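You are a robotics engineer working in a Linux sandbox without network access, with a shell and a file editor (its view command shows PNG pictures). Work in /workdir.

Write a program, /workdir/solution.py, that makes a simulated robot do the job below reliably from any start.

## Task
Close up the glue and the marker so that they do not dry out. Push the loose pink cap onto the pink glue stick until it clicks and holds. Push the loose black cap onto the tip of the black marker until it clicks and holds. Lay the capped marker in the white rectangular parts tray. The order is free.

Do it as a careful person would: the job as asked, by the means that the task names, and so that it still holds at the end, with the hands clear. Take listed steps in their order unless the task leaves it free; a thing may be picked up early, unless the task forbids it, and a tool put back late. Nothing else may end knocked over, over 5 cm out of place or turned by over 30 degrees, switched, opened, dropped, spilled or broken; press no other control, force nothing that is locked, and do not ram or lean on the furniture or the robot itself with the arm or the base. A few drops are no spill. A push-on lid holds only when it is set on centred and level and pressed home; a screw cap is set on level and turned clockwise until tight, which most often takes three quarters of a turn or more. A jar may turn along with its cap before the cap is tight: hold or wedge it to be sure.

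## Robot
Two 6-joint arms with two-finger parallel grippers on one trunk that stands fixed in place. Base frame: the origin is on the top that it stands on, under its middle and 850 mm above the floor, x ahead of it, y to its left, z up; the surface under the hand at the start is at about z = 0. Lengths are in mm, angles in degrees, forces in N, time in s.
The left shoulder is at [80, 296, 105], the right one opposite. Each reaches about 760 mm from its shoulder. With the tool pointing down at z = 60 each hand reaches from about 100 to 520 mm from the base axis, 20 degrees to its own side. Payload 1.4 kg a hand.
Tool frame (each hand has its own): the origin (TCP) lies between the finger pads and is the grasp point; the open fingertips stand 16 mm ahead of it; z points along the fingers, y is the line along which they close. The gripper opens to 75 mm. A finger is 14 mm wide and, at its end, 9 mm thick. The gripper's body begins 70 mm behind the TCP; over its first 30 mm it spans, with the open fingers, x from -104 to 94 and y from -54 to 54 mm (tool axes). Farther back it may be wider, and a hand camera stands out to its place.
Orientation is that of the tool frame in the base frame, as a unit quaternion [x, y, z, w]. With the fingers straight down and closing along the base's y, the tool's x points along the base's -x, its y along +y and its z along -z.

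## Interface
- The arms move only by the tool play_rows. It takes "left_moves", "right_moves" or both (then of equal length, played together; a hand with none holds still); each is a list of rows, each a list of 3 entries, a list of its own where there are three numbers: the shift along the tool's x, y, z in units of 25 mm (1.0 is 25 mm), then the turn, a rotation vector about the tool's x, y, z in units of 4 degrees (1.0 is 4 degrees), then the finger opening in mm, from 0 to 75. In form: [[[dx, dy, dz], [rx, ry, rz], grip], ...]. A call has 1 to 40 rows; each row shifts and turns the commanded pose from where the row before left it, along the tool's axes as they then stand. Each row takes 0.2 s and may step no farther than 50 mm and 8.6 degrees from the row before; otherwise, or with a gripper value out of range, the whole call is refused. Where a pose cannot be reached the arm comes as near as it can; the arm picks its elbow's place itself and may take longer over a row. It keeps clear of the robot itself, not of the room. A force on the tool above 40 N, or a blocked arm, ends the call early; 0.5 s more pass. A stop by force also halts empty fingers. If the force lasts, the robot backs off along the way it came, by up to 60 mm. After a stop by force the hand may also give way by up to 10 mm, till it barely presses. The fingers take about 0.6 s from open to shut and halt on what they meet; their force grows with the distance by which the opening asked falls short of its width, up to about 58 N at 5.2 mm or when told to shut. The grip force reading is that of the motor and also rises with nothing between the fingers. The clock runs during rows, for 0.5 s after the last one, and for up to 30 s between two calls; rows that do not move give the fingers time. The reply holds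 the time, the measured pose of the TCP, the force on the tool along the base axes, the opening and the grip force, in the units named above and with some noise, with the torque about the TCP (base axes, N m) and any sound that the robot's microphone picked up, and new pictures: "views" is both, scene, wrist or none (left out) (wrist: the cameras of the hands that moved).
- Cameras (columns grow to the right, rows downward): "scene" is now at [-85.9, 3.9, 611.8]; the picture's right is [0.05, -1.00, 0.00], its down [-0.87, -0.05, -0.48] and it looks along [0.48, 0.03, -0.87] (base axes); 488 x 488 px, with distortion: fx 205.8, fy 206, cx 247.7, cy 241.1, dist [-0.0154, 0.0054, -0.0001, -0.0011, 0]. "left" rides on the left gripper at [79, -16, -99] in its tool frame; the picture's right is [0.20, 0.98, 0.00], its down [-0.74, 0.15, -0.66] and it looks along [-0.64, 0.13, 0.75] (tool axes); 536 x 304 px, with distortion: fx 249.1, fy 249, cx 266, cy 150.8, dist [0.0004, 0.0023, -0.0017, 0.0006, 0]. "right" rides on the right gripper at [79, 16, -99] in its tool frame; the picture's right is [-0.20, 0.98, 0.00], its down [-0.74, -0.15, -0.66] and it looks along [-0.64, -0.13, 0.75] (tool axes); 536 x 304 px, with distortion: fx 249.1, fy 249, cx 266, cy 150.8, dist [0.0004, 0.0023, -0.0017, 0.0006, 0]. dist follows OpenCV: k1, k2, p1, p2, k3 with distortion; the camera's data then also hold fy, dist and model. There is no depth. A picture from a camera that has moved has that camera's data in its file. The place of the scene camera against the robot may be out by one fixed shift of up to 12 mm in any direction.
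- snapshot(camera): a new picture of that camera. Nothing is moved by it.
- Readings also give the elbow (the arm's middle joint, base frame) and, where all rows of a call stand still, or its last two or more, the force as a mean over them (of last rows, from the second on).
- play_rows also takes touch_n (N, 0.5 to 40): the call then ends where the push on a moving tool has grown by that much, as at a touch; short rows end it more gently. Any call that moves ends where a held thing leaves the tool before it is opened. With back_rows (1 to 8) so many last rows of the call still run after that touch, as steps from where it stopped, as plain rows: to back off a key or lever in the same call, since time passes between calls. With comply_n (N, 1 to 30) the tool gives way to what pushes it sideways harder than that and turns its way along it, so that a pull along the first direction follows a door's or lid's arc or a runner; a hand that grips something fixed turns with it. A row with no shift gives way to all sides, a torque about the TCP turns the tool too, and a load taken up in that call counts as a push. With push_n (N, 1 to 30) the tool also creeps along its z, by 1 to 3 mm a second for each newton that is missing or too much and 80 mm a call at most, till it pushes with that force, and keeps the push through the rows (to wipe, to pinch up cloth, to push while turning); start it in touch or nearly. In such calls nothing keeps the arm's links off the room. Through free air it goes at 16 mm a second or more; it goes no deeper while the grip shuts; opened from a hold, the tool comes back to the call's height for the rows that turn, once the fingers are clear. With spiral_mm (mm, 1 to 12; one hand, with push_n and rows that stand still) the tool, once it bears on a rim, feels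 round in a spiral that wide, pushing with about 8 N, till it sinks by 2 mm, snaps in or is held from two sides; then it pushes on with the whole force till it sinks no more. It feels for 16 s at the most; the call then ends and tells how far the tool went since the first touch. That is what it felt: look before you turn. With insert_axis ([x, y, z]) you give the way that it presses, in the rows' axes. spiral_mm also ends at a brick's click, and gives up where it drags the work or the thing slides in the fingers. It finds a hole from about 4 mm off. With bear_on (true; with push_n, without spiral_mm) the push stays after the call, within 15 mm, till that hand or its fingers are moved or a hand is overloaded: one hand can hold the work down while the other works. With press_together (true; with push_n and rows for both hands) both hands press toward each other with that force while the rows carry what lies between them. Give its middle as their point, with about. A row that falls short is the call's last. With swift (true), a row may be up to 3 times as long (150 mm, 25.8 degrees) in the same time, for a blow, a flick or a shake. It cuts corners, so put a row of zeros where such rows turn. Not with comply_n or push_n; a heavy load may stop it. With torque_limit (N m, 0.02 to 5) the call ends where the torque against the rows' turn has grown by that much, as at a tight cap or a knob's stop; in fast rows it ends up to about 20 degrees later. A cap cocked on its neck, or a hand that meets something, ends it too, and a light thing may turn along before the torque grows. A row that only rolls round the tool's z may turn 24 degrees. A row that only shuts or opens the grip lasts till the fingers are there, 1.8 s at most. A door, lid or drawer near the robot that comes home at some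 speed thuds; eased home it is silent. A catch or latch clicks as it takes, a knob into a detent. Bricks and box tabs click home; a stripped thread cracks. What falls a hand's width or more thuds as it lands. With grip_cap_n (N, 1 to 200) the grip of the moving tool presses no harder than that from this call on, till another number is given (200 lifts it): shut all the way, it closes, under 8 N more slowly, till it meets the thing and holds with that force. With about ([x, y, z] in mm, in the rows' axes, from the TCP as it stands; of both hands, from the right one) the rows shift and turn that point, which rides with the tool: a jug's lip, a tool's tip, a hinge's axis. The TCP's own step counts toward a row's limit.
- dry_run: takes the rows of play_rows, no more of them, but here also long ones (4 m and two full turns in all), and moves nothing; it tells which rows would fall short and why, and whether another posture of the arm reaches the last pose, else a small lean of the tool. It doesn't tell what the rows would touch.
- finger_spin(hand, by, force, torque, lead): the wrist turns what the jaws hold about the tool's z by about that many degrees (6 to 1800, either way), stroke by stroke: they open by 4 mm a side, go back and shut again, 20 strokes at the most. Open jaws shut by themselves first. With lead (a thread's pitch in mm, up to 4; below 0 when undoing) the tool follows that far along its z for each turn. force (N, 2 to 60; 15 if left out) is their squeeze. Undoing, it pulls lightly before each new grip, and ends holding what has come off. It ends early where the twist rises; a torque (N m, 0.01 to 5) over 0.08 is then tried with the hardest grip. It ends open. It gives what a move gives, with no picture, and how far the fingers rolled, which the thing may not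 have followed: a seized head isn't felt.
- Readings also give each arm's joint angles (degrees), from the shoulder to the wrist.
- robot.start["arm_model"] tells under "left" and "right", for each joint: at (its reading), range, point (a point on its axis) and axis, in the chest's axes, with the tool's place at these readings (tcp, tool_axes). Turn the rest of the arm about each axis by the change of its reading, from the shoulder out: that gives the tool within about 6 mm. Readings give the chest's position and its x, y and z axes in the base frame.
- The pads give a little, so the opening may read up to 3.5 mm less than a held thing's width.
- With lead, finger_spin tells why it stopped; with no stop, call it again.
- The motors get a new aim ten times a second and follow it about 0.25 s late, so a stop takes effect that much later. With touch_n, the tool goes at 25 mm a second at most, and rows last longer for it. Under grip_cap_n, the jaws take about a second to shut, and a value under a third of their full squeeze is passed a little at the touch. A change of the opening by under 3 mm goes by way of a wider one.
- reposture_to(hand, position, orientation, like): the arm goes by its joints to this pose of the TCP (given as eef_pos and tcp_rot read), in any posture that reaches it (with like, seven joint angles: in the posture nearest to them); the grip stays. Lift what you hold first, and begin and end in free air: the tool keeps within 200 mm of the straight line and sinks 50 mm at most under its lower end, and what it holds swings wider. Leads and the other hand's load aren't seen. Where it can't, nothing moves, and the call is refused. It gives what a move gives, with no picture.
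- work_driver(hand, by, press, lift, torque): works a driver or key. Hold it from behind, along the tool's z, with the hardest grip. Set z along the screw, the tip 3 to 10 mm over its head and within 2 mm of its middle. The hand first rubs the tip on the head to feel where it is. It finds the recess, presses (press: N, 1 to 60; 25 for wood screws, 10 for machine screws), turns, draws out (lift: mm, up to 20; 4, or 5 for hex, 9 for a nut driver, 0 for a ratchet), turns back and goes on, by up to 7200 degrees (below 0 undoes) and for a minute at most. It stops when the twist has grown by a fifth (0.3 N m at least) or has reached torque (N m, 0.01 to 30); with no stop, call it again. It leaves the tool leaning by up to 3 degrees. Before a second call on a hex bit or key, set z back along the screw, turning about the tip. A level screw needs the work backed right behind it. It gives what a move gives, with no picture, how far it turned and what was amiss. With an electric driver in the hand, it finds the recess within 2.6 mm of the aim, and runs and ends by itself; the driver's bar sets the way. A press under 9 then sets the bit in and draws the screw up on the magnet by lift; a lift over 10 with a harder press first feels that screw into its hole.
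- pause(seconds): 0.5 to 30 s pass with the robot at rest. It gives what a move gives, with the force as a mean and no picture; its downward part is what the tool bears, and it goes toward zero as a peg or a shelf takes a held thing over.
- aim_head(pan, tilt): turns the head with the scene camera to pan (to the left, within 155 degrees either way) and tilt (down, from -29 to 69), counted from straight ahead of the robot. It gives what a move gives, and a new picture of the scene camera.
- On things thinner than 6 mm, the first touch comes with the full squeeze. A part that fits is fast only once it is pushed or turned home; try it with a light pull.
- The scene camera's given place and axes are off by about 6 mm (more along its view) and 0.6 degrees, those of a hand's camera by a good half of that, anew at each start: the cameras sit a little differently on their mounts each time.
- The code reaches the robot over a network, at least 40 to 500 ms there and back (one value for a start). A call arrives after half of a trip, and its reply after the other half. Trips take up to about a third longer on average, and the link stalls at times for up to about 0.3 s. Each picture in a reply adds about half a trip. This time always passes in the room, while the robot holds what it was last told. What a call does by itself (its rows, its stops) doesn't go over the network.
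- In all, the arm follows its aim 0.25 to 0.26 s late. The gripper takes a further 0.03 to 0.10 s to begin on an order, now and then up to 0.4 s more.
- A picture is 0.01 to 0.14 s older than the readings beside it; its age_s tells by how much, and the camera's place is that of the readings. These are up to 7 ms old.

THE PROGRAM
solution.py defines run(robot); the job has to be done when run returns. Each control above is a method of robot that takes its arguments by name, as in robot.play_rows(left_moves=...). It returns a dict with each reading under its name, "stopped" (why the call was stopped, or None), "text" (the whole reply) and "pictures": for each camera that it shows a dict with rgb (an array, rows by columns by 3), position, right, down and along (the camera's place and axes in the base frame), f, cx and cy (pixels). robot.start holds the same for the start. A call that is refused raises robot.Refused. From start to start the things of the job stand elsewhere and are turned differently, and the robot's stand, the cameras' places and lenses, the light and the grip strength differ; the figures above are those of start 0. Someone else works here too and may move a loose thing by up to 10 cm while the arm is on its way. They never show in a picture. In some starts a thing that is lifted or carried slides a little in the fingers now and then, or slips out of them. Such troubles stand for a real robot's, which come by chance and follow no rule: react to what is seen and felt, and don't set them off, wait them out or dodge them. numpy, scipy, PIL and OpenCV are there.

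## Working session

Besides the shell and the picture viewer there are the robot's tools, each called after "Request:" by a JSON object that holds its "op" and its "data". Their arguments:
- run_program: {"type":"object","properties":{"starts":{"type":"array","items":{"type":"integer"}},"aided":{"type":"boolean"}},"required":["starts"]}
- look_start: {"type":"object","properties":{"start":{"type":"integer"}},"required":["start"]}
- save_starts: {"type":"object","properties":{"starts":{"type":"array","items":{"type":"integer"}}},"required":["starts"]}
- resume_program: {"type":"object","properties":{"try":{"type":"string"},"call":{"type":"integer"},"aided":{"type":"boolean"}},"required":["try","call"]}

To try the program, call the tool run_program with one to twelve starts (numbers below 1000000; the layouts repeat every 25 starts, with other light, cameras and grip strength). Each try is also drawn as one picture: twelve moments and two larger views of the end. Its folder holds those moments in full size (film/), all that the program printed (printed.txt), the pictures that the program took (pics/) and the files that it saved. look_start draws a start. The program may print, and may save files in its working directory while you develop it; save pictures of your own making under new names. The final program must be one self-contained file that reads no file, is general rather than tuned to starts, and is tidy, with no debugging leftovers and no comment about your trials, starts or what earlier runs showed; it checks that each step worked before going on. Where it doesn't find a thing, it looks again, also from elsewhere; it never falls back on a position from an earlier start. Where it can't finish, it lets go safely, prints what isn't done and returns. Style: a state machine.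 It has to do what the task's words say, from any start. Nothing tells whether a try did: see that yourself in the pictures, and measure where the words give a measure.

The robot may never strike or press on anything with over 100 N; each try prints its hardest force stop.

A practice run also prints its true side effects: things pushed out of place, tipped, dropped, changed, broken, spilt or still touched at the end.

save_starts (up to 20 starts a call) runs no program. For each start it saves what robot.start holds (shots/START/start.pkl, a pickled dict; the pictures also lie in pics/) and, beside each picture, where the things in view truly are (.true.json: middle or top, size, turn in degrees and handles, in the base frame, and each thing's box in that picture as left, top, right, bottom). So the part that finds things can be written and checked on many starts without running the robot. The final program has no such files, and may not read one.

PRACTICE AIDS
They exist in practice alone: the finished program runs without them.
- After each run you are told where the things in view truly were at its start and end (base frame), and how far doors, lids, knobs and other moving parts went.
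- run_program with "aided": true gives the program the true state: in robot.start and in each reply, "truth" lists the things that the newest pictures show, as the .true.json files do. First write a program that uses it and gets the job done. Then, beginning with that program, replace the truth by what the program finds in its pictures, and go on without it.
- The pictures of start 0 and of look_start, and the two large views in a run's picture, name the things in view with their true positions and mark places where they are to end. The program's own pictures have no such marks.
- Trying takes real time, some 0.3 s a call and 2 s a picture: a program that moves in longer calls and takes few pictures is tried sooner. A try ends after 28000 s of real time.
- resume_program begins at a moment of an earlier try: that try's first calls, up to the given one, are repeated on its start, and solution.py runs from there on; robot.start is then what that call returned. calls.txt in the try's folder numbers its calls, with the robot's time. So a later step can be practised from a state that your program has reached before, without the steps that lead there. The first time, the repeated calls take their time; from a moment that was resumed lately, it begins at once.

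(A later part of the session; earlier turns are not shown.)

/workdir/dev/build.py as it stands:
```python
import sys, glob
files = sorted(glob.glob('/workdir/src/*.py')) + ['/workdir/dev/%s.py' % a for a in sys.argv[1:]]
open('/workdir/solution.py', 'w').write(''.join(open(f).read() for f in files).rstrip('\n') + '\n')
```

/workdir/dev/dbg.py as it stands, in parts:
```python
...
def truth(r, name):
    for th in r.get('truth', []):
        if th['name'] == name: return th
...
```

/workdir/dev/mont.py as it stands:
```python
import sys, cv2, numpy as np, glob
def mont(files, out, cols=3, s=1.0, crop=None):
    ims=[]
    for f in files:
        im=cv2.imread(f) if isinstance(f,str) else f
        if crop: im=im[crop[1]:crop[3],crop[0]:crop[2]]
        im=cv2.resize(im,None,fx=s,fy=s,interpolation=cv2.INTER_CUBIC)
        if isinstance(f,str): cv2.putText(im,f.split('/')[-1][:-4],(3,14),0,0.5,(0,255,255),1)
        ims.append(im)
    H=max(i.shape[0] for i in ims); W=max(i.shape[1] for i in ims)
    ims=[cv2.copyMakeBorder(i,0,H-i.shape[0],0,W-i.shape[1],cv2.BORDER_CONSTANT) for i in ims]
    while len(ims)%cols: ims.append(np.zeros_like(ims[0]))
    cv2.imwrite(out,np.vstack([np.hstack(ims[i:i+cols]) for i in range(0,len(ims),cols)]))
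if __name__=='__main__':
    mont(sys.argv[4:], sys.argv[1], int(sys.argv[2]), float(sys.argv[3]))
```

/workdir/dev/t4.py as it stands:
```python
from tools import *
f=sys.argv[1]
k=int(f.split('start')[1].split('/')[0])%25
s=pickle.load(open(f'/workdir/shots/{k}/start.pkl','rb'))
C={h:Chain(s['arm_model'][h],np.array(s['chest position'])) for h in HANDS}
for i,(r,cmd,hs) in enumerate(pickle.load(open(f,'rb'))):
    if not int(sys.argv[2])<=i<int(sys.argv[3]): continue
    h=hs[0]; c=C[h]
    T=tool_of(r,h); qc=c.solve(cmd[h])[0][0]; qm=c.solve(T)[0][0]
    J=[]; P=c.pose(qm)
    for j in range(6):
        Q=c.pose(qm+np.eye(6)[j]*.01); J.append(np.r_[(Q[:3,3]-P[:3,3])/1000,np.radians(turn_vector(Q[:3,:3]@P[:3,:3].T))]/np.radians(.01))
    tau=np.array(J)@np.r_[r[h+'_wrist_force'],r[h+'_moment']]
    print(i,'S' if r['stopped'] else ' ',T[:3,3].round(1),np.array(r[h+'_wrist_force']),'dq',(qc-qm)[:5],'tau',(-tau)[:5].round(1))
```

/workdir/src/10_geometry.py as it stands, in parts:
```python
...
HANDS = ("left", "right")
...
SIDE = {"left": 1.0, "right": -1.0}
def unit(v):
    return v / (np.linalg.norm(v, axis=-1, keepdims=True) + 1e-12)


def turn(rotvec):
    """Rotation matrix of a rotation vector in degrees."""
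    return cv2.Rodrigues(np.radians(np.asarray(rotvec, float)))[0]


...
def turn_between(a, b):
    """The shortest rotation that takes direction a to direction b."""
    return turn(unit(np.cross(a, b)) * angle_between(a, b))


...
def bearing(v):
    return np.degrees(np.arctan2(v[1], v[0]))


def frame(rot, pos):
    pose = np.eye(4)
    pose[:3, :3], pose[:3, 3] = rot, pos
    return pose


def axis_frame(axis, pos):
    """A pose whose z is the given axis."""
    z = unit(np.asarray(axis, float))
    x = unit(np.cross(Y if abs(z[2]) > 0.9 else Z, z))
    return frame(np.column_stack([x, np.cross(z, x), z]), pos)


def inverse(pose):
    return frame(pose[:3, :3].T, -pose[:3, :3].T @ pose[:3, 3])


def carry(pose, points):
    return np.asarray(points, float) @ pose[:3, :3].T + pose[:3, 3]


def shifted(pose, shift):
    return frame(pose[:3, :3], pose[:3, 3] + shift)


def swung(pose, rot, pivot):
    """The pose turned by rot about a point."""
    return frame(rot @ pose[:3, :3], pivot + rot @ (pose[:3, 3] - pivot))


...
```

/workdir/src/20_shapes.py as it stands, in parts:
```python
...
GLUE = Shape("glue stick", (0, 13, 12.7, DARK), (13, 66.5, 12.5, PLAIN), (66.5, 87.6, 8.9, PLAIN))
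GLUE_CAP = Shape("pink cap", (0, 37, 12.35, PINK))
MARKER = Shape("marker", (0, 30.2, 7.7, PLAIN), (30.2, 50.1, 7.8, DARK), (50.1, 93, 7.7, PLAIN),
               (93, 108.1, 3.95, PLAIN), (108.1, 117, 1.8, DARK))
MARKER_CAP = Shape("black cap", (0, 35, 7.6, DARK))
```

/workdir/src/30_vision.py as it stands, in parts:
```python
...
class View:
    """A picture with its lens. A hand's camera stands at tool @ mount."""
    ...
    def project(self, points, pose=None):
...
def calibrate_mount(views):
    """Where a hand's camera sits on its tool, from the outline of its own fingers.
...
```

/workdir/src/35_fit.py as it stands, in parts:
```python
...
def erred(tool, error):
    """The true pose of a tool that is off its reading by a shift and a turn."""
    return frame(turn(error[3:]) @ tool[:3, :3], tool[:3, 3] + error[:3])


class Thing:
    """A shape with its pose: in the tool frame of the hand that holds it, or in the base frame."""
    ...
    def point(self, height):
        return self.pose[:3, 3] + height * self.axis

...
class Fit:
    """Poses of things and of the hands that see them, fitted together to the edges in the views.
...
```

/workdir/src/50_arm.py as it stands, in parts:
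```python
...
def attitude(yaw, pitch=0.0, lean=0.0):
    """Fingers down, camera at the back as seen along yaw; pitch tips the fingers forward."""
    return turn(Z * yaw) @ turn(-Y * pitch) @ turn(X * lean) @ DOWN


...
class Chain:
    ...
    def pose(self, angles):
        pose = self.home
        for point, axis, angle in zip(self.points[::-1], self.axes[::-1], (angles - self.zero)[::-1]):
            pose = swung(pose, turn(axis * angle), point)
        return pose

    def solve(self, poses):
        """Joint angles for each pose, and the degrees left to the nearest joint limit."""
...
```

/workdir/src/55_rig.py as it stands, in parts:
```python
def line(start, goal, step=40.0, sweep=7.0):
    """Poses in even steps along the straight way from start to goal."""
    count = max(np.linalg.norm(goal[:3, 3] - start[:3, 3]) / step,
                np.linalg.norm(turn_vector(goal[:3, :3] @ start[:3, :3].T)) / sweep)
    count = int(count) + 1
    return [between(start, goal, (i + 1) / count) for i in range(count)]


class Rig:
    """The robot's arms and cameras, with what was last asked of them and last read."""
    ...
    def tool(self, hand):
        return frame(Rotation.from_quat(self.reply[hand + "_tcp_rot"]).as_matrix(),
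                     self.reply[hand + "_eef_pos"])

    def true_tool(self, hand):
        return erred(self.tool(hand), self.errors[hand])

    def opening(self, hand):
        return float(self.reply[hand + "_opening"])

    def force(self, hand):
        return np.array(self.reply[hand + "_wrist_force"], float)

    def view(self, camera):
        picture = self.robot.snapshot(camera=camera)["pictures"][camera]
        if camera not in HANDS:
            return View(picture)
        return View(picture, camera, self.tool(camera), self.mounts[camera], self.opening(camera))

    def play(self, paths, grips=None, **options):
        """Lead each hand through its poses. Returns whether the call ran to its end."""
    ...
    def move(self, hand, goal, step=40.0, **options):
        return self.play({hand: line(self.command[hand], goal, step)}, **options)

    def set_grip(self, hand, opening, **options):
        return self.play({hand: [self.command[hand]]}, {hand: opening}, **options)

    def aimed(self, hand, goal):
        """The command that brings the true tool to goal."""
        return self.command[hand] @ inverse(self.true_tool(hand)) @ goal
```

```bash
cd /workdir && grep -v "^  fit" runs/010_start3/printed.txt | cut -c1-200; grep "^  fit" runs/010_start3/printed.txt | cut -c1-170 | head -13; python dev/t4.py runs/010_start3/log.pkl 15 40; python dev/mont.py /tmp/m.png 4 1 runs/010_start3/fit00[48]?.png runs/010_start3/fit01[0258]?.png
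```

```text
left [  80.5   -17.87 -103.4 ] 0.7027027027027027
right [ 78.72  17.56 -93.87] 0.6418918918918919
[-2.23 -0.7   8.94] [-0.48 -0.   -0.88]
[-1.44 -0.27  6.63] [-0.47 -0.02 -0.88] 23.7
yaws 37.32196336671419 -52.67803663328581
room [42.7] [36.03] [242.75 -43.33  98.61]
mouth [ -4.6   -3.61 123.58] tilt [ 1.44  0.95 57.27] inhand [-1.32 -0.23  6.59] [-26.06  -0.69 -51.03] cmd-read [ 2.5   1.63 -1.32] F [ 0.  -1.   0.2]
mouth [ 1.71  2.01 95.69] tilt [-0.97 -0.62 57.29] inhand [-1.6  -0.18  6.95] [-27.36  -0.55 -50.34] cmd-read [ 0.96  1.44 -0.66] F [2.7 2.9 1.9]
mouth [ 1.48  1.39 96.03] tilt [ 0.25  0.45 57.3 ] inhand [-1.65 -0.12  6.88] [-27.86  -0.4  -50.07] cmd-read [-0.1  -0.01 -1.05] F [-2.7 -2.3 -1.8]
mouth [-1.17 -1.83 90.3 ] tilt [-0.08  0.44 57.3 ] inhand [-2.   -0.07  7.3 ] [-28.95  -0.23 -49.45] cmd-read [ 0.84  1.42 -0.42] F [2.1 1.2 1.7]
mouth [-0.46 -0.73 91.09] tilt [ 0.88  1.42 57.28] inhand [-2.11 -0.04  7.43] [-29.17  -0.08 -49.32] cmd-read [ 1.29  1.88 -0.68] F [-0.4 -0.7 -1.9]
mouth [ 0.29 -0.32 88.31] tilt [ 0.99  1.43 57.27] inhand [-2.13 -0.02  7.44] [-29.22   0.04 -49.29] cmd-read [ 0.49  0.88 -0.48] F [2.4 2.2 1.5]
[([282.0, -82.0, 105.0], 0), ([282.0, -82.0, 44.0], 0)]
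mouth [ 0.36 -0.46 84.99] tilt [ 0.58  1.16 57.29] inhand [-2.02  0.05  7.2 ] [-29.35   0.11 -49.21] cmd-read [ 0.49  1.38 -0.68] F [1.1 1.4 1.3]
[([282.0, -82.0, 102.0], 0), ([282.0, -82.0, 44.0], 0)]
mouth [ 0.34 -0.44 82.24] tilt [ 0.22  1.03 57.29] inhand [-2.03  0.08  7.17] [-29.44   0.2  -49.16] cmd-read [ 0.29  1.38 -0.78] F [-0.3  0.8  1. ]
[([282.0, -82.0, 99.0], 0), ([282.0, -82.0, 44.0], 0)]
mouth [ 0.76 -0.01 80.43] tilt [ 0.46  1.01 57.29] inhand [-2.02  0.08  7.27] [-28.96   0.27 -49.44] cmd-read [ 0.29  1.08 -1.58] F [-0.7 -0.9  1.1]
[([282.0, -82.0, 97.0], 0), ([282.0, -82.0, 44.0], 0)]
mouth [ 0.7   0.2  73.61] tilt [ 0.07  0.82 57.29] inhand [-1.96  0.08  7.2 ] [-28.86   0.26 -49.5 ] cmd-read [ 0.29  0.88 -2.08] F [-1.   1.1  2.5]
[([283.0, -82.0, 94.0], 0), ([282.0, -82.0, 44.0], 0)]
mouth [ 0.71  0.03 70.45] tilt [ 0.01  0.62 57.3 ] inhand [-1.84  0.07  7.09] [-28.45   0.24 -49.74] cmd-read [ 0.09  1.08 -1.68] F [-1.  -0.1  2. ]
[([282.0, -82.0, 91.0], 0), ([282.0, -82.0, 44.0], 0)]
mouth [ 0.7   0.31 65.85] tilt [-0.58 -0.1  57.3 ] inhand [-1.09  0.1   6.59] [-28.06   0.12 -49.96] cmd-read [ 0.19  0.28 -0.88] F [-0.2  0.7  1.8]
[([283.0, -82.0, 87.0], 0), ([282.0, -82.0, 44.0], 0)]
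mouth [-0.88 -1.09 67.47] tilt [-1.12 -0.99 57.28] inhand [-1.87  0.03  7.16] [-28.49   0.17 -49.71] cmd-read [-0.41  0.18 -2.38] F [-2.4 -1.1  5. ]
[([283.0, -81.0, 86.0], 1), ([283.0, -81.0, 44.0], 1)]
  ! 62.6 None ['heard: snap']
mouth [-2.13 -2.32 66.99] tilt [-1.1  -1.24 57.28] inhand [-1.83  0.02  7.  ] [-28.71   0.11 -49.59] cmd-read [-1.71 -1.52 -3.88] F [-1.1 -0.9  8. ]
[([285.0, -79.0, 85.0], 1), ([285.0, -79.0, 44.0], 1)]
mouth [-0.95 -1.28 65.67] tilt [-1.13 -1.56 57.27] inhand [-1.79 -0.    7.  ] [-28.47   0.1  -49.73] cmd-read [-2.11 -0.92 -6.18] F [-2.  -1.4 14.6]
[([285.0, -80.0, 85.0], 1), ([285.0, -79.0, 44.0], 0)]
  fit 0 ['pink cap'] 25 r0:1.00/68 r[-0.1 -0.1  4.6 -0.4  2.7 -0.2] 0.2s
  fit 1 ['pink cap'] 6 r0:0.47/32 r[-0.2 -0.2  2.1 -0.2  2.   0.3] 0.1s
  fit 2 ['pink cap'] 4 r0:0.94/64 r[-0.2  0.   1.2  0.7  0.2 -0.1] 0.1s
  fit 3 ['pink cap'] 6 r0:0.64/23 r[ 0.  0. -0.  0. -0.  0.] 0.1s
  fit 4 ['pink cap', 'glue stick'] 25 r0:0.72/26 l0:1.00/19 l1:0.67/65 r1:0.87/61 l[-3.8  1.3  9.8  1.  -1.8 -1.5] r[ 3.1 -1.3  4.8 -0.8  2.2  0.3] 0.7s
  fit 5 ['pink cap', 'glue stick'] 4 r0:0.89/32 l0:1.00/20 l1:0.72/63 r1:0.97/68 l[-0.9 -1.2  4.2  0.5 -1.5 -1.4] r[ 1.   1.   0.9  0.3 -0.1  1.1] 0.7s
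  fit 6 ['pink cap', 'glue stick'] 4 r0:0.72/26 l0:1.00/22 l1:0.71/64 r1:0.95/69 l[-0.6 -1.6  4.9  0.8 -1.2 -1.6] r[0.7 1.5 1.4 0.  0.4 1.2] 0.7s
  fit 7 ['pink cap', 'glue stick'] 4 r0:0.83/29 l0:1.00/19 l1:0.72/61 r1:0.96/69 l[-0.4 -2.1  4.2  0.9 -1.2 -1.1] r[ 0.3  2.   0.5  0.8 -0.9  0.9] 0.6s
  fit 8 ['pink cap', 'glue stick'] 4 r0:0.83/29 l0:1.00/26 l1:0.72/61 r1:0.96/71 l[-1.8 -2.7  5.5  1.2 -0.9  0.1] r[ 1.6  2.7  1.5  0.2  0.  -1. ] 0.5s
  fit 9 ['pink cap', 'glue stick'] 4 r0:0.86/30 l0:1.00/26 l1:0.71/59 r1:0.95/70 l[-2.  -1.7  6.2  1.1 -1.2 -0.2] r[ 1.9  1.7  1.9  0.1  0.2 -0.7] 0.5s
  fit 10 ['pink cap', 'glue stick'] 4 r0:0.86/30 l0:1.00/25 l1:0.71/58 r1:0.93/68 l[-1.3 -2.8  5.   1.3 -1.  -0.1] r[ 1.4  2.7  1.1  0.4 -0.3 -0.7] 0.7s
  fit 11 ['pink cap', 'glue stick'] 4 r0:0.89/32 l0:0.84/21 l1:0.74/59 r1:0.90/66 l[-1.7 -2.1  4.4  1.  -1.4 -0.1] r[ 1.6  2.2  1.2  0.5 -0.6 -0.7] 0.7s
  fit 12 ['pink cap', 'glue stick'] 4 r0:0.89/32 l0:0.85/22 l1:0.70/55 r1:0.91/68 l[-1.6 -2.   5.3  0.9 -1.1 -0.2] r[ 1.7  2.   1.7  0.1  0.1 -0.9] 0.5s
15   [281.1 -83.5 116.8] [2.4 2.2 1.5] dq [-0.02 -0.16  0.38 -0.65 -0.14] tau [ 0.   0.3  1.2  0.8 -0. ]
16   [281.1 -84.  114. ] [1.1 1.4 1.3] dq [-0.01 -0.14  0.42 -0.79 -0.27] tau [-0.   0.3  0.8  0.5 -0. ]
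17   [281.3 -84.  111.1] [-0.3  0.8  1. ] dq [ 0.05 -0.03  0.31 -0.63 -0.18] tau [-0.2  0.3  0.4  0.1  0.1]
18   [281.3 -83.7 108.9] [-0.7 -0.9  1.1] dq [ 0.01 -0.06  0.51 -0.82 -0.21] tau [ 0.1  0.3  0.  -0.2 -0. ]
19   [281.3 -83.5 106.4] [-1.   1.1  2.5] dq [-0.02 -0.07  0.64 -0.93 -0.22] tau [-0.4  0.6  0.8  0.1  0.2]
20   [281.5 -83.7 103. ] [-1.  -0.1  2. ] dq [ 0.04 -0.07  0.55 -0.84 -0.19] tau [-0.2  0.5  0.4 -0.1  0.1]
21   [281.4 -82.9  99.2] [-0.2  0.7  1.8] dq [-0.03 -0.14  0.41 -0.56 -0.09] tau [-0.2  0.5  0.7  0.2  0.1]
22   [282.  -82.8  97.7] [-2.4 -1.1  5. ] dq [ 0.01  0.11  0.43 -0.47 -0.15] tau [-0.3  1.3  0.9 -0.3  0.1]
23   [283.3 -81.1  96.2] [-1.1 -0.9  8. ] dq [-0.04  0.14  0.58 -0.12 -0.19] tau [-0.   2.3  2.2  0.2 -0. ]
24   [283.7 -81.7  95.5] [-2.  -1.4 14.6] dq [ 0.07  0.36  0.88 -0.54 -0.21] tau [-0.1  3.9  3.9  0.3 -0. ]
```

View /tmp/m.png

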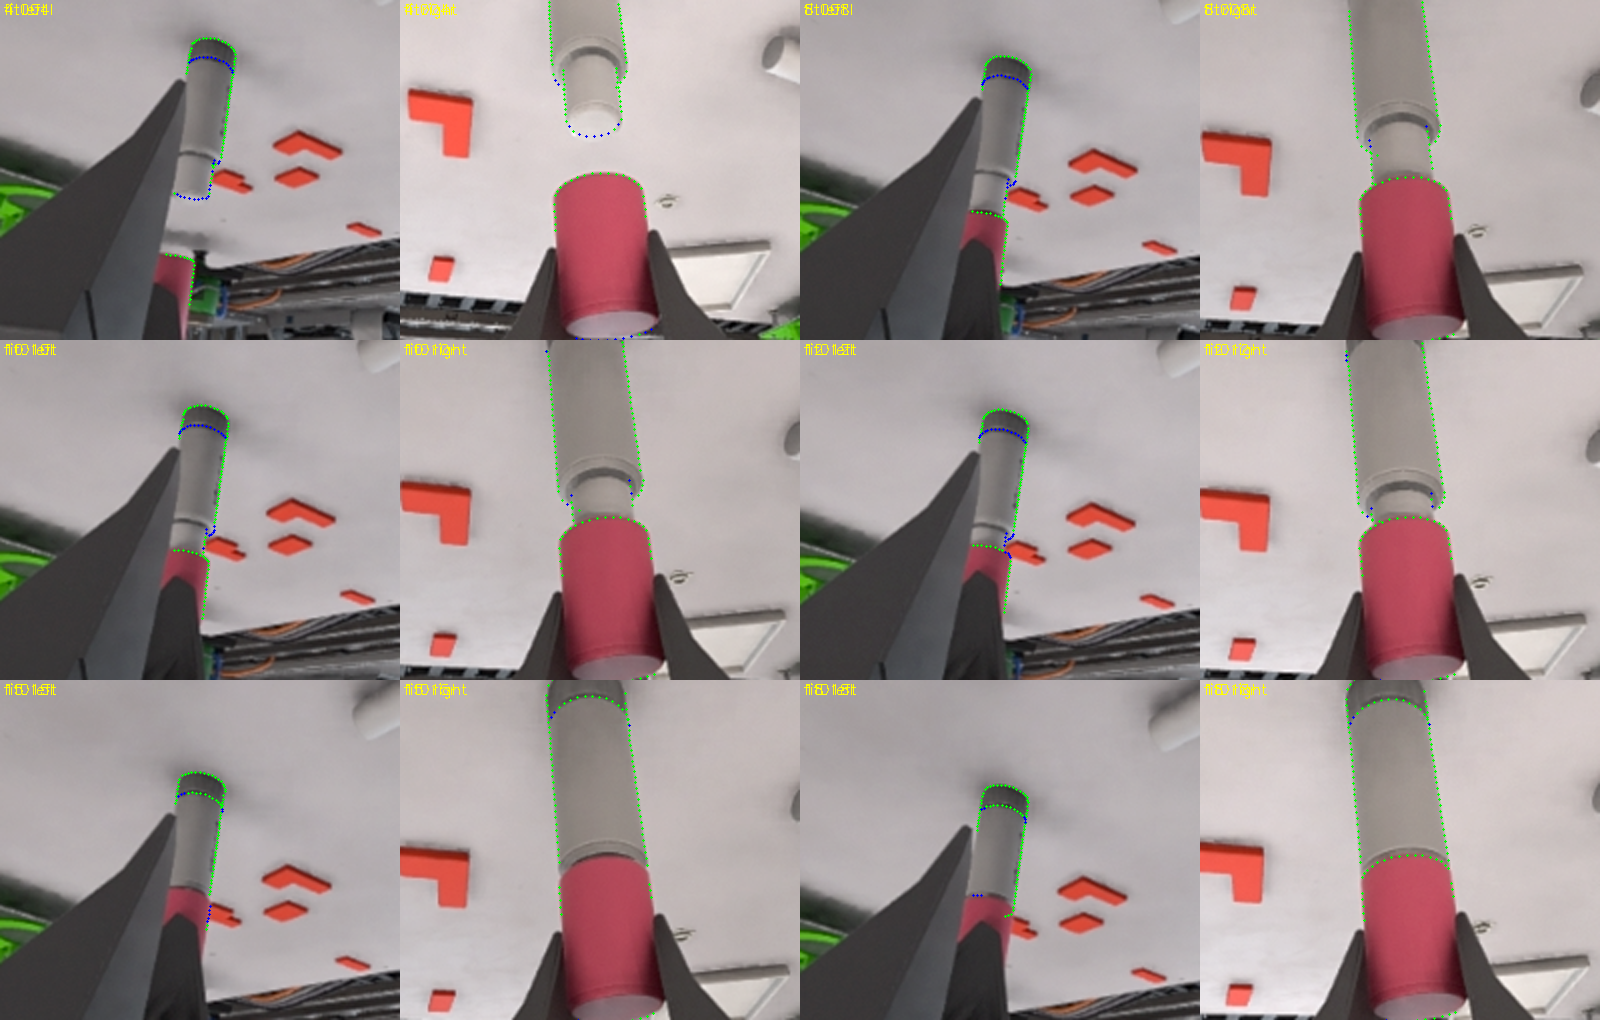

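```bash
cd /workdir && cat >> dev/tools.py <<'E'
SHAPES={s.name:s for s in (GLUE,GLUE_CAP,MARKER,MARKER_CAP)}
def loadfit(f):
    d=pickle.load(open(f,'rb'))
    mk=lambda l:[Thing(SHAPES[n],p,h) for n,p,h in l]
    d['views']=[View(v,v['hand'],v['tool'],v['mount'],v['opening']) for v in d['views']]
    for k in ('things','out','others'): d[k]=mk(d[k])
    return d
def refit(d,**k): return Fit(d['views'],d['things'],k.get('doubt',d['doubt']),d['errors'],d['others'])
def zoom(view,centre,size,s=6,lo=None,hi=None):
    im=cv2.getRectSubPix(view.rgb,tuple(size),tuple(map(float,centre)))[...,::-1]
    lo=np.percentile(im,2) if lo is None else lo; hi=np.percentile(im,99.8) if hi is None else hi
    return cv2.resize(((im-lo)/(hi-lo)*255).clip(0,255).astype(np.uint8),None,fx=s,fy=s,interpolation=cv2.INTER_CUBIC)
E
cat dev/dims.py; cat > dev/t5.py <<'E'
from tools import *
ims=[]
for n,v in ((4,0),(4,1),(5,1),(18,1)):
    d=loadfit(f'/workdir/runs/010_start3/fit{n:03d}.pkl'); view=d['views'][v]
    eye=erred(view.tool,d['out_errors'][view.hand])@view.mount
    ims.append(zoom(view,view.project(d['out'][1].point(45 if v==0 else 50),eye),(64,130),7))
mont(ims,'/tmp/m.png',4)
E
python dev/t5.py
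```

```text
from tools import *
def refit_dims(shape, cases, sig, iters=5):
    """cases: list of functions shape -> Fit (with the thing index). sig: prior sigma for boundaries then radii"""
    b0=np.array([shape.sections[0][0]]+[s[1] for s in shape.sections],float); r0=np.array([s[2] for s in shape.sections],float)
    looks=[s[3] for s in shape.sections]; z0=np.r_[b0,r0]; z=z0.copy(); nb=len(b0)
    for it in range(iters):
        sh=Shape(shape.name,*[(z[i],z[i+1],z[nb+i]+1e-4*i,looks[i]) for i in range(len(looks))])
        H=np.diag(np.array(sig,float)**-2); g=H@(z-z0); sups=[]; fits=[]
        for case in cases:
            F,ti=case(sh); s=np.mean([v for (h,t),v in F.support.items() if t==ti]); sups.append(s); fits.append(F)
            if s<.4: continue
            r=F._misfit(F.x); w=3*F._weights()/(1+(r/(1.5 if it<2 else .6))**2)
            Jx=np.array([F._misfit(F.x+1e-3*e)-r for e in np.eye(len(F.x))]).T/1e-3
            Jz=[]; keep=dict(F.found)
            for k in range(len(z)):
                for key,(P,e,n,ww) in keep.items():
                    if key[1]!=ti: continue
                    P=P.copy(); rad=np.hypot(P[:,0],P[:,1])
                    if k<nb: P[np.abs(P[:,2]-z[k])<1e-6,2]+=1e-3
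                    else:
                        m=np.abs(rad-z[k]-1e-4*(k-nb))<2e-5; P[m,:2]*=(1+1e-3/rad[m])[:,None]
                    F.found[key]=(P,e,n,ww)
                Jz.append((F._misfit(F.x)-r)/1e-3); F.found=dict(keep)
            Jz=np.array(Jz).T
            A=Jx.T@(Jx*w[:,None])+np.diag(F.sigma**-2.); B=Jx.T@(Jz*w[:,None]); gx=Jx.T@(w*r)+F.x/F.sigma**2
            H+=Jz.T@(Jz*w[:,None])-B.T@np.linalg.solve(A,B); g+=Jz.T@(w*r)-B.T@np.linalg.solve(A,gx)
        z=z-np.linalg.solve(H,g); print(it,z[:nb],z[nb:],np.round(np.median(sups),2))
    return fits
if __name__=='__main__':
    C={}
    for f in sorted(glob.glob('/workdir/runs/006_start*/log.pkl')):
        log=pickle.load(open(f,'rb')); M={h:calibrate_mount([mkview(r,h) for hh,r,tag in log if hh==h and tag=='finger'])[0] for h in HANDS}
        for h,r,tag in log:
            if tag=='finger': continue
            v=mkview(r,h,M[h])
            if tag=='marker':
                t=truth(r,'marker'); c=np.array(t['centre'],float); pose=axis_frame(Y,c-58.5*Y)
            else:
                c=np.array(truth(r,{'pink':'glue cap','stick':'glue stick','black':'marker cap'}[tag])['centre'],float); c[2]=0; pose=frame(np.eye(3),c)
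            C.setdefault(tag,[]).append(lambda sh,v=v,pose=pose:(Fit([v],[Thing(sh,pose)],[[35]]),0))
    fm=refit_dims(Shape('m',(0,30,8,PLAIN),(30,50,8,DARK),(50,94,8,PLAIN),(94,108,4.3,PLAIN),(108,117,1.8,DARK)),C['marker'],[.01,3,3,3,3,.02,1,1,1,1,1])
    fs=refit_dims(GLUE,C['stick'],[.01,2,2,.3,1,.05,1])
    fb=refit_dims(MARKER_CAP,C['black'],[.01,.02,1])
    fp=refit_dims(GLUE_CAP,C['pink'],[.01,.02,1])
    for n,fs_ in (('m',fm),('s',fs),('b',fb),('p',fp)): print(n,np.array([F.x[2] for F in fs_]), np.array([list(F.support.values())[0] for F in fs_]))
    mont([drawfit(F,0,3,(70,170)) for F in fs[:8]]+[drawfit(F,0,3,(70,80)) for F in fb+fp[:2]],'/tmp/m.png',8)
```

View /tmp/m.png

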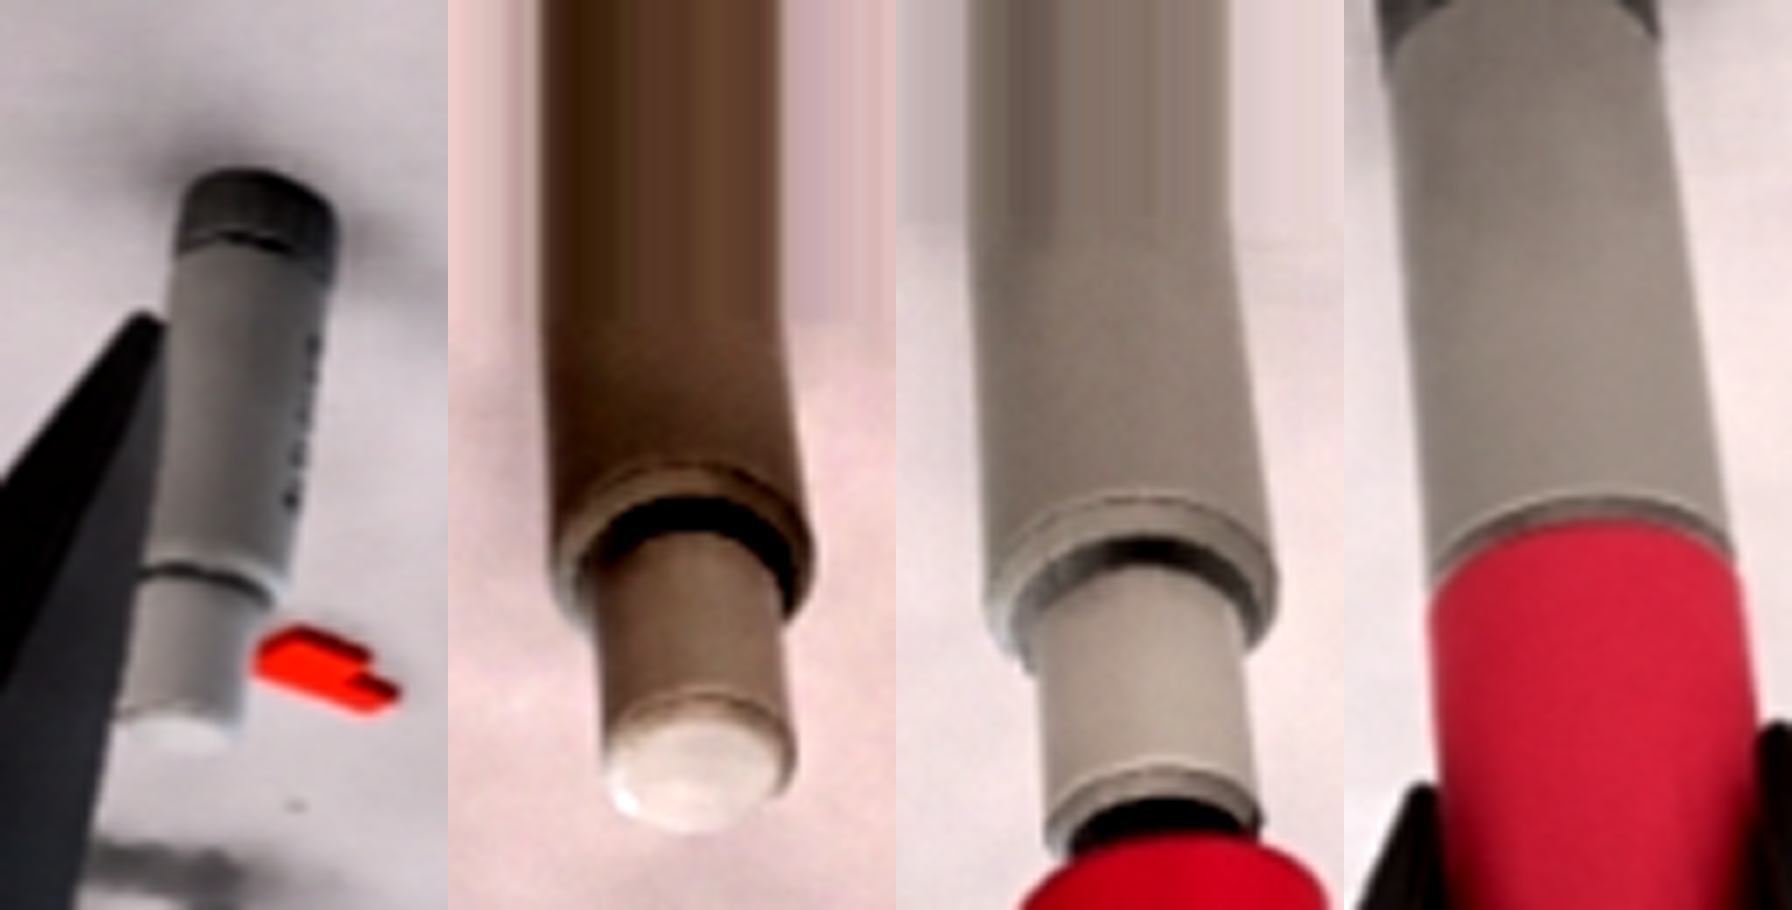

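```bash
cd /workdir && cat > dev/e7.py <<'E'

def run(robot):
    rig = Rig(robot)
    T = {n: np.array(truth(robot.start, n)['centre']) for n in ('marker', 'marker cap')}
    def att(h, p, pitch, yaw=0): return attitude(bearing(np.array(p) - rig.chains[h].base) + yaw, pitch)
    def joint(h, goal):
        c = rig.chains[h]; (a, b), room = c.solve(np.array([rig.command[h], goal])); print('room', h, room)
        n = int(np.abs(b - a).max() / 3) + 1
        path = [rig.command[h]] + [c.pose(a + (b - a) * (i + 1) / n) for i in range(n)]
        rig.play({h: sum((line(p, q) for p, q in zip(path, path[1:])), [])})
    park = {h: frame(attitude(-SIDE[h]*40, 25), [250, 270*SIDE[h], 190]) for h in HANDS}
    rig.play({h: line(rig.command[h], park[h]) for h in HANDS})
    vs = {h: [rig.view(h)] for h in HANDS}
    rig.play({h: [park[h]] for h in HANDS}, {h: 25 for h in HANDS})
    for h in HANDS:
        rig.mounts[h], sup = calibrate_mount(vs[h] + [rig.view(h)]); print(h, rig.mounts[h][:3, 3], sup)
    def measure(hands, things, doubt):
        F = Fit([rig.view(h) for h in hands], things, doubt, rig.errors)
        rig.errors.update(F.errors)
        for a, b in zip(things, F.things): a.pose = b.pose
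        return F
    cap = Thing(MARKER_CAP, frame(np.eye(3), T['marker cap'] * (1, 1, 0))); pen = Thing(MARKER, axis_frame(Y, T['marker'] - 58.5*Y))
    h = 'left'
    def grasp(back):
        R = attitude(bearing(-pen.axis), 0)
        return frame(R, pen.point(76) - R @ [0, 0, 11.5 + back])
    rig.grip[h] = 45
    joint(h, grasp(90))
    measure([h], [pen], 25)
    rig.move(h, rig.aimed(h, grasp(30)))
    measure([h], [pen], 6)
    rig.move(h, rig.aimed(h, grasp(0)), 15)
    measure([h], [pen], 4)
    pen = Thing(MARKER, inverse(rig.true_tool(h)) @ pen.pose, h); print(pen.point(76), pen.axis)
    rig.set_grip(h, 0)
    rig.move(h, shifted(rig.command[h], 100*Z))
    measure([h], [pen], 6); print(pen.point(76), pen.axis, rig.opening(h))
    joint(h, park[h])
    h = 'right'; R = att(h, cap.middle, 30)
    def grasp(back): return frame(R, cap.point(25) - R @ [-1, 0, 8 + back])
    rig.grip[h] = 45
    joint(h, shifted(grasp(100), 30*Z))
    rig.move(h, grasp(70))
    measure([h], [cap], 25)
    rig.move(h, rig.aimed(h, grasp(25)))
    measure([h], [cap], 6)
    rig.move(h, rig.aimed(h, grasp(0)), 15)
    measure([h], [cap], 4)
    cap = Thing(MARKER_CAP, inverse(rig.true_tool(h)) @ cap.pose, h); print(cap.point(25), cap.axis)
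    rig.set_grip(h, 0)
    rig.move(h, shifted(rig.command[h], 80*Z))
    measure([h], [cap], 6); print(cap.point(25), cap.axis, rig.opening(h))
    def own(t):
        e = rig.mounts[t.hand][:3, 3] * (1, 0, 1) - t.point(0); x = unit(e - t.axis * (e @ t.axis))
        return frame(np.column_stack([x, np.cross(t.axis, x), t.axis]), t.point(0))
    def junction(roll):
        u = turn(Z * -170) @ turn(-Y * 22) @ X; top = unit(Z - u * u[2]); m = turn(u * roll) @ top
        return frame(np.column_stack([m, np.cross(u, m), u]), [240, 0, 110])
    TL = junction(45) @ frame(np.eye(3), -93*Z) @ inverse(own(pen))
    TR = lambda gap: junction(-45) @ frame(np.eye(3), gap*Z) @ inverse(own(cap))
    joint('right', TR(90)); joint('left', TL)
    rig.move('right', TR(50))
    def state(F):
        c, b = F.placed; loc = carry(inverse(b.pose), c.point(0))
        print('mouth', loc, 'tilt', (b.pose[:3, :3].T @ c.axis * 57.3)[:2], 'inhand', cap.point(25), pen.point(76), 'F', rig.force('left'), rig.force('right'), 'lag', [np.linalg.norm(rig.command[k][:3, 3] - rig.tool(k)[:3, 3]).round(1) for k in HANDS])
    def aim(F, height):
        c, b = F.placed
        g = swung(F.tools[h], turn_between(c.axis, b.axis), c.point(0))
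        return rig.aimed(h, shifted(g, b.point(height) - c.point(0)))
    F = measure(HANDS, [cap, pen], 25); state(F)
    for height in (132, 126, 122, 119, 115):
        rig.move(h, aim(F, height), 10)
        F = measure(HANDS, [cap, pen], 4); state(F)
    for k in range(14):
        rig.move(h, rig.command[h] @ frame(np.eye(3), -3*cap.axis), 2); snap = 'snap' in rig.reply['text']
        F = measure(HANDS, [cap, pen], 4); state(F)
        if snap: break
    for k in range(3):
        rig.move(h, rig.command[h] @ frame(np.eye(3), 8*cap.axis), 2)
        F = measure(HANDS, [cap, pen], 4); state(F)
E
python dev/build.py dbg e7
```

```text
(no output)
```

Request:
{"op": "run_program", "data": {"starts": [20], "aided": true}}

```text
start 20: the program crashed; ended at 0 s after 0 calls; force stops 0; side effects: none; picture: runs/011_start20/film.png
truly, at the start (base frame, mm): glue stick middle [279.0, -244.0, 44.0], turned -14.0 degrees; marker middle [290.0, 79.0, 8.0], turned 0.0 degrees; piece tray top [539.0, 11.0, 4.0], turned 80.0 degrees; coffee spoon middle [445.0, 293.0, 93.0], turned -111.0 degrees; lid stopper middle [438.0, 348.0, 132.0], turned to 0.0 degrees (shut 0.0, open 80.0); cup lid middle [457.0, 340.0, 120.0], turned -100.0 degrees; cup middle [452.0, 332.0, 76.0], turned -100.0 degrees; stepped puzzle piece middle [411.0, -212.0, 3.0], turned -174.0 degrees; cup lid middle [451.0, 444.0, 120.0], turned 141.0 degrees; lid stopper middle [555.0, 329.0, 132.0], turned to 0.0 degrees (shut 0.0, open 80.0); cup middle [446.0, 452.0, 76.0], turned 141.0 degrees; lid stopper middle [460.0, 463.0, 132.0], turned to 0.0 degrees (shut 0.0, open 80.0); cup lid middle [570.0, 343.0, 120.0], turned -54.0 degrees; suction tool middle [525.0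, -408.0, 60.0], turned -152.0 degrees; coffee spoon middle [416.0, 477.0, 93.0], turned 128.0 degrees; cup pallet middle [510.0, 394.0, 26.0], turned -90.0 degrees
truly, at the end (base frame, mm): glue stick middle [279.0, -244.0, 44.0], turned -14.0 degrees; marker middle [290.0, 79.0, 8.0], turned 0.0 degrees; piece tray top [539.0, 11.0, 4.0], turned 80.0 degrees; coffee spoon middle [445.0, 293.0, 93.0], turned -111.0 degrees; lid stopper middle [438.0, 348.0, 132.0], turned to 0.0 degrees (shut 0.0, open 80.0); cup lid middle [457.0, 340.0, 120.0], turned -100.0 degrees; cup middle [452.0, 332.0, 76.0], turned -100.0 degrees; stepped puzzle piece middle [411.0, -212.0, 3.0], turned -174.0 degrees; cup lid middle [451.0, 444.0, 120.0], turned 141.0 degrees; lid stopper middle [555.0, 329.0, 132.0], turned to 0.0 degrees (shut 0.0, open 80.0); cup middle [446.0, 452.0, 76.0], turned 141.0 degrees; lid stopper middle [460.0, 463.0, 132.0], turned to 0.0 degrees (shut 0.0, open 80.0); cup lid middle [570.0, 343.0, 120.0], turned -54.0 degrees; suction tool middle [525.0, -408.0, 60.0], turned -152.0 degrees; coffee spoon middle [416.0, 477.0, 93.0], turned 128.0 degrees; cup pallet middle [510.0, 394.0, 26.0], turned -90.0 degrees
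truly, parts that move: lid stopper turns from 0 (shut) to 80 (open) degrees: 0 at the start, 0 to 0 on the way, 0 at the end; lid stopper turns from 0 (shut) to 80 (open) degrees: 0 at the start, 0 to 0 on the way, 0 at the end; lid stopper turns from 0 (shut) to 80 (open) degrees: 0 at the start, 0 to 0 on the way, 0 at the end
Traceback (most recent call last):
  File "solution.py", line 709, in run
    T = {n: np.array(truth(robot.start, n)['centre']) for n in ('marker', 'marker cap')}
                     ~~~~~~~~~~~~~~~~~~~~~^^^^^^^^^^
TypeError: 'NoneType' object is not subscriptable
```

```bash
cd /workdir && sed -i "s/    T = {n: np.array(truth(robot.start, n)\['centre'\]) for n in ('marker', 'marker cap')}/    T = {'marker': np.array(truth(robot.start, 'marker')['centre'])}; T['marker cap'] = T['marker'] + (30, 62, 0)/" dev/e7.py && python dev/build.py dbg e7
```

```text
(no output)
```

Request:
{"op": "run_program", "data": {"starts": [20], "aided": true}}

```text
start 20: the program ran to its end; ended at 93 s after 97 calls; force stops 0; side effects: marker is still touched; marker/cap is still touched; picture: runs/012_start20/film.png
truly, at the start (base frame, mm): glue stick middle [279.0, -244.0, 44.0], turned -14.0 degrees; marker middle [290.0, 79.0, 8.0], turned 0.0 degrees; piece tray top [539.0, 11.0, 4.0], turned 80.0 degrees; coffee spoon middle [445.0, 293.0, 93.0], turned -111.0 degrees; lid stopper middle [438.0, 348.0, 132.0], turned to 0.0 degrees (shut 0.0, open 80.0); cup lid middle [457.0, 340.0, 120.0], turned -100.0 degrees; cup middle [452.0, 332.0, 76.0], turned -100.0 degrees; stepped puzzle piece middle [411.0, -212.0, 3.0], turned -174.0 degrees; cup lid middle [451.0, 444.0, 120.0], turned 141.0 degrees; lid stopper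 middle [555.0, 329.0, 132.0], turned to 0.0 degrees (shut 0.0, open 80.0); cup middle [446.0, 452.0, 76.0], turned 141.0 degrees; lid stopper middle [460.0, 463.0, 132.0], turned to 0.0 degrees (shut 0.0, open 80.0); cup lid middle [570.0, 343.0, 120.0], turned -54.0 degrees; suction tool middle [525.0, -408.0, 60.0], turned -152.0 degrees; coffee spoon middle [416.0, 477.0, 93.0], turned 128.0 degrees; cup pallet middle [510.0, 394.0, 26.0], turned -90.0 degrees
truly, at the end (base frame, mm): glue stick middle [279.0, -244.0, 44.0], turned -14.0 degrees; marker middle [271.0, 4.0, 98.0], turned -171.0 degrees; piece tray top [539.0, 11.0, 4.0], turned 80.0 degrees; marker cap middle [219.0, -4.0, 112.0], turned -40.0 degrees; L-shaped puzzle piece middle [399.0, -114.0, 3.0], turned -172.0 degrees; glue cap middle [270.0, -190.0, 19.0], turned -90.0 degrees; puzzle tile middle [435.0, -159.0, 3.0], turned -84.0 degrees; stepped puzzle piece middle [411.0, -212.0, 3.0], turned -174.0 degrees; puzzle tray middle [539.0, 11.0, 6.0], turned 80.0 degrees; puzzle bar middle [579.0, -88.0, 3.0], turned -178.0 degrees; cup lid middle [457.0, 340.0, 120.0], turned -100.0 degrees; puzzle bar middle [588.0, -196.0, 3.0], turned -176.0 degrees; cup pallet middle [250.0, -405.0, 25.0], turned -90.0 degrees; lid stopper middle [555.0, 329.0, 132.0], turned to 0.0 degrees (shut 0.0, open 80.0)
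truly, parts that move: lid stopper turns from 0 (shut) to 80 (open) degrees: 0 at the start, 0 to 0 on the way, 0 at the end; lid stopper turns from 0 (shut) to 80 (open) degrees: 0 at the start, 0 to 0 on the way, 0 at the end; lid stopper turns from 0 (shut) to 80 (open) degrees: 0 at the start, 0 to 0 on the way, 0 at the end; lid stopper turns from 0 (shut) to 80 (open) degrees: 0 at the start, 0 to 0 on the way, 0 at the end
ap', 'marker'] 4 l1:0.95/42 r0:0.92/24 l0:1.00/14 r1:0.92/45 l[-0.1 -0.5 -1.9  0.2 -1.1 -0.2] r[ 0.1  0.5  1.9 -0.1  0.8  0.3] 0.7s
mouth [-0.22 -0.64 94.34] tilt [0.32 2.95] inhand [ 2.33 -0.17  5.21] [-1.94 -0.46  8.91] F [ 2.4  2.6 -1.1] [-4.  -3.3  2.2] lag [np.float64(10.0), np.float64(10.9)]
  fit 24 ['black cap', 'marker'] 4 l1:0.96/43 r0:0.92/24 l0:1.00/14 r1:0.92/47 l[ 0.2 -0.6 -2.1  0.2 -1.1 -0.1] r[-0.2  0.6  2.1 -0.1  0.8  0.2] 0.7s
mouth [-0.23 -0.79 94.27] tilt [0.41 3.49] inhand [ 2.35 -0.17  5.19] [-1.74 -0.51  8.7 ] F [ 3.5  2.4 -1. ] [-5.3 -3.4  2.6] lag [np.float64(11.6), np.float64(10.7)]
  fit 25 ['black cap', 'marker'] 4 l1:0.96/43 r0:0.91/20 l0:1.00/12 r1:0.96/48 l[ 0.  -1.3 -1.4  0.2 -1.   0.1] r[-0.   1.3  1.4 -0.1  0.8  0. ] 0.4s
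mouth [-0.24 -0.87 93.43] tilt [0.41 4.54] inhand [3.39 0.02 4.22] [-1.63 -0.55  8.57] F [ 4.6  3.6 -1.8] [-6.3 -1.5  3.1] lag [np.float64(14.2), np.float64(10.9)]
  fit 26 ['black cap', 'marker'] 4 l1:0.96/44 r0:0.91/20 l0:1.00/13 r1:0.96/50 l[ 0.3 -1.2 -1.6  0.3 -0.9  0.4] r[-0.3  1.2  1.6 -0.2  0.7 -0.2] 0.6s
mouth [-0.22 -1.02 93.28] tilt [0.62 5.38] inhand [3.72 0.12 3.92] [-1.48 -0.56  8.45] F [ 4.5  3.2 -1.2] [-7.1 -4.4  3.5] lag [np.float64(17.3), np.float64(12.1)]
  fit 27 ['black cap', 'marker'] 4 l1:0.96/43 r0:0.95/20 l0:1.00/13 r1:0.96/50 l[ 0.5 -1.3 -1.6  0.4 -1.   0.4] r[-0.5  1.3  1.6 -0.2  0.8 -0.2] 0.6s
mouth [-0.3  -1.1  93.07] tilt [0.88 6.06] inhand [3.76 0.16 3.86] [-1.54 -0.59  8.52] F [ 4.2  3.7 -4.3] [-6.1 -4.9  4.3] lag [np.float64(19.3), np.float64(12.5)]
  fit 28 ['black cap', 'marker'] 4 l1:0.96/44 r0:0.92/22 l0:1.00/13 r1:0.96/47 l[-0.1 -1.1 -1.3  0.3 -0.8  0.2] r[ 0.1  1.1  1.3 -0.2  0.7 -0.1] 0.6s
mouth [-0.24 -0.78 93.63] tilt [0.63 4.11] inhand [3.65 0.17 3.98] [-1.47 -0.58  8.49] F [ 3.8  3.7 -1.9] [-2.8 -2.5 -1.4] lag [np.float64(14.9), np.float64(12.5)]
  fit 29 ['black cap', 'marker'] 4 l1:0.96/44 r0:0.88/22 l0:1.00/14 r1:0.94/45 l[-1.1 -0.4 -1.5  0.3 -1.   0. ] r[ 1.1  0.4  1.5 -0.2  0.8 -0. ] 0.6s
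mouth [-0.25 -0.51 94.22] tilt [0.31 2.  ] inhand [2.83 0.08 4.71] [-1.61 -0.57  8.65] F [ 0.6  1.4 -1.2] [ 0.2 -1.6 -1.4] lag [np.float64(9.2), np.float64(11.8)]
  fit 30 ['black cap', 'marker'] 4 l1:0.95/42 r0:0.97/28 l0:0.96/22 r1:0.90/43 l[-1.7 -0.  -1.7  0.2 -1.1 -0.2] r[ 1.7  0.   1.7 -0.1  0.9  0.2] 0.6s
mouth [-0.17 -0.22 94.8 ] tilt [-0.4  -0.08] inhand [ 2.3  -0.01  5.22] [-1.98 -0.48  8.96] F [0.2 1.3 0.3] [ 1.6 -3.  -1.3] lag [np.float64(3.6), np.float64(12.2)]
```

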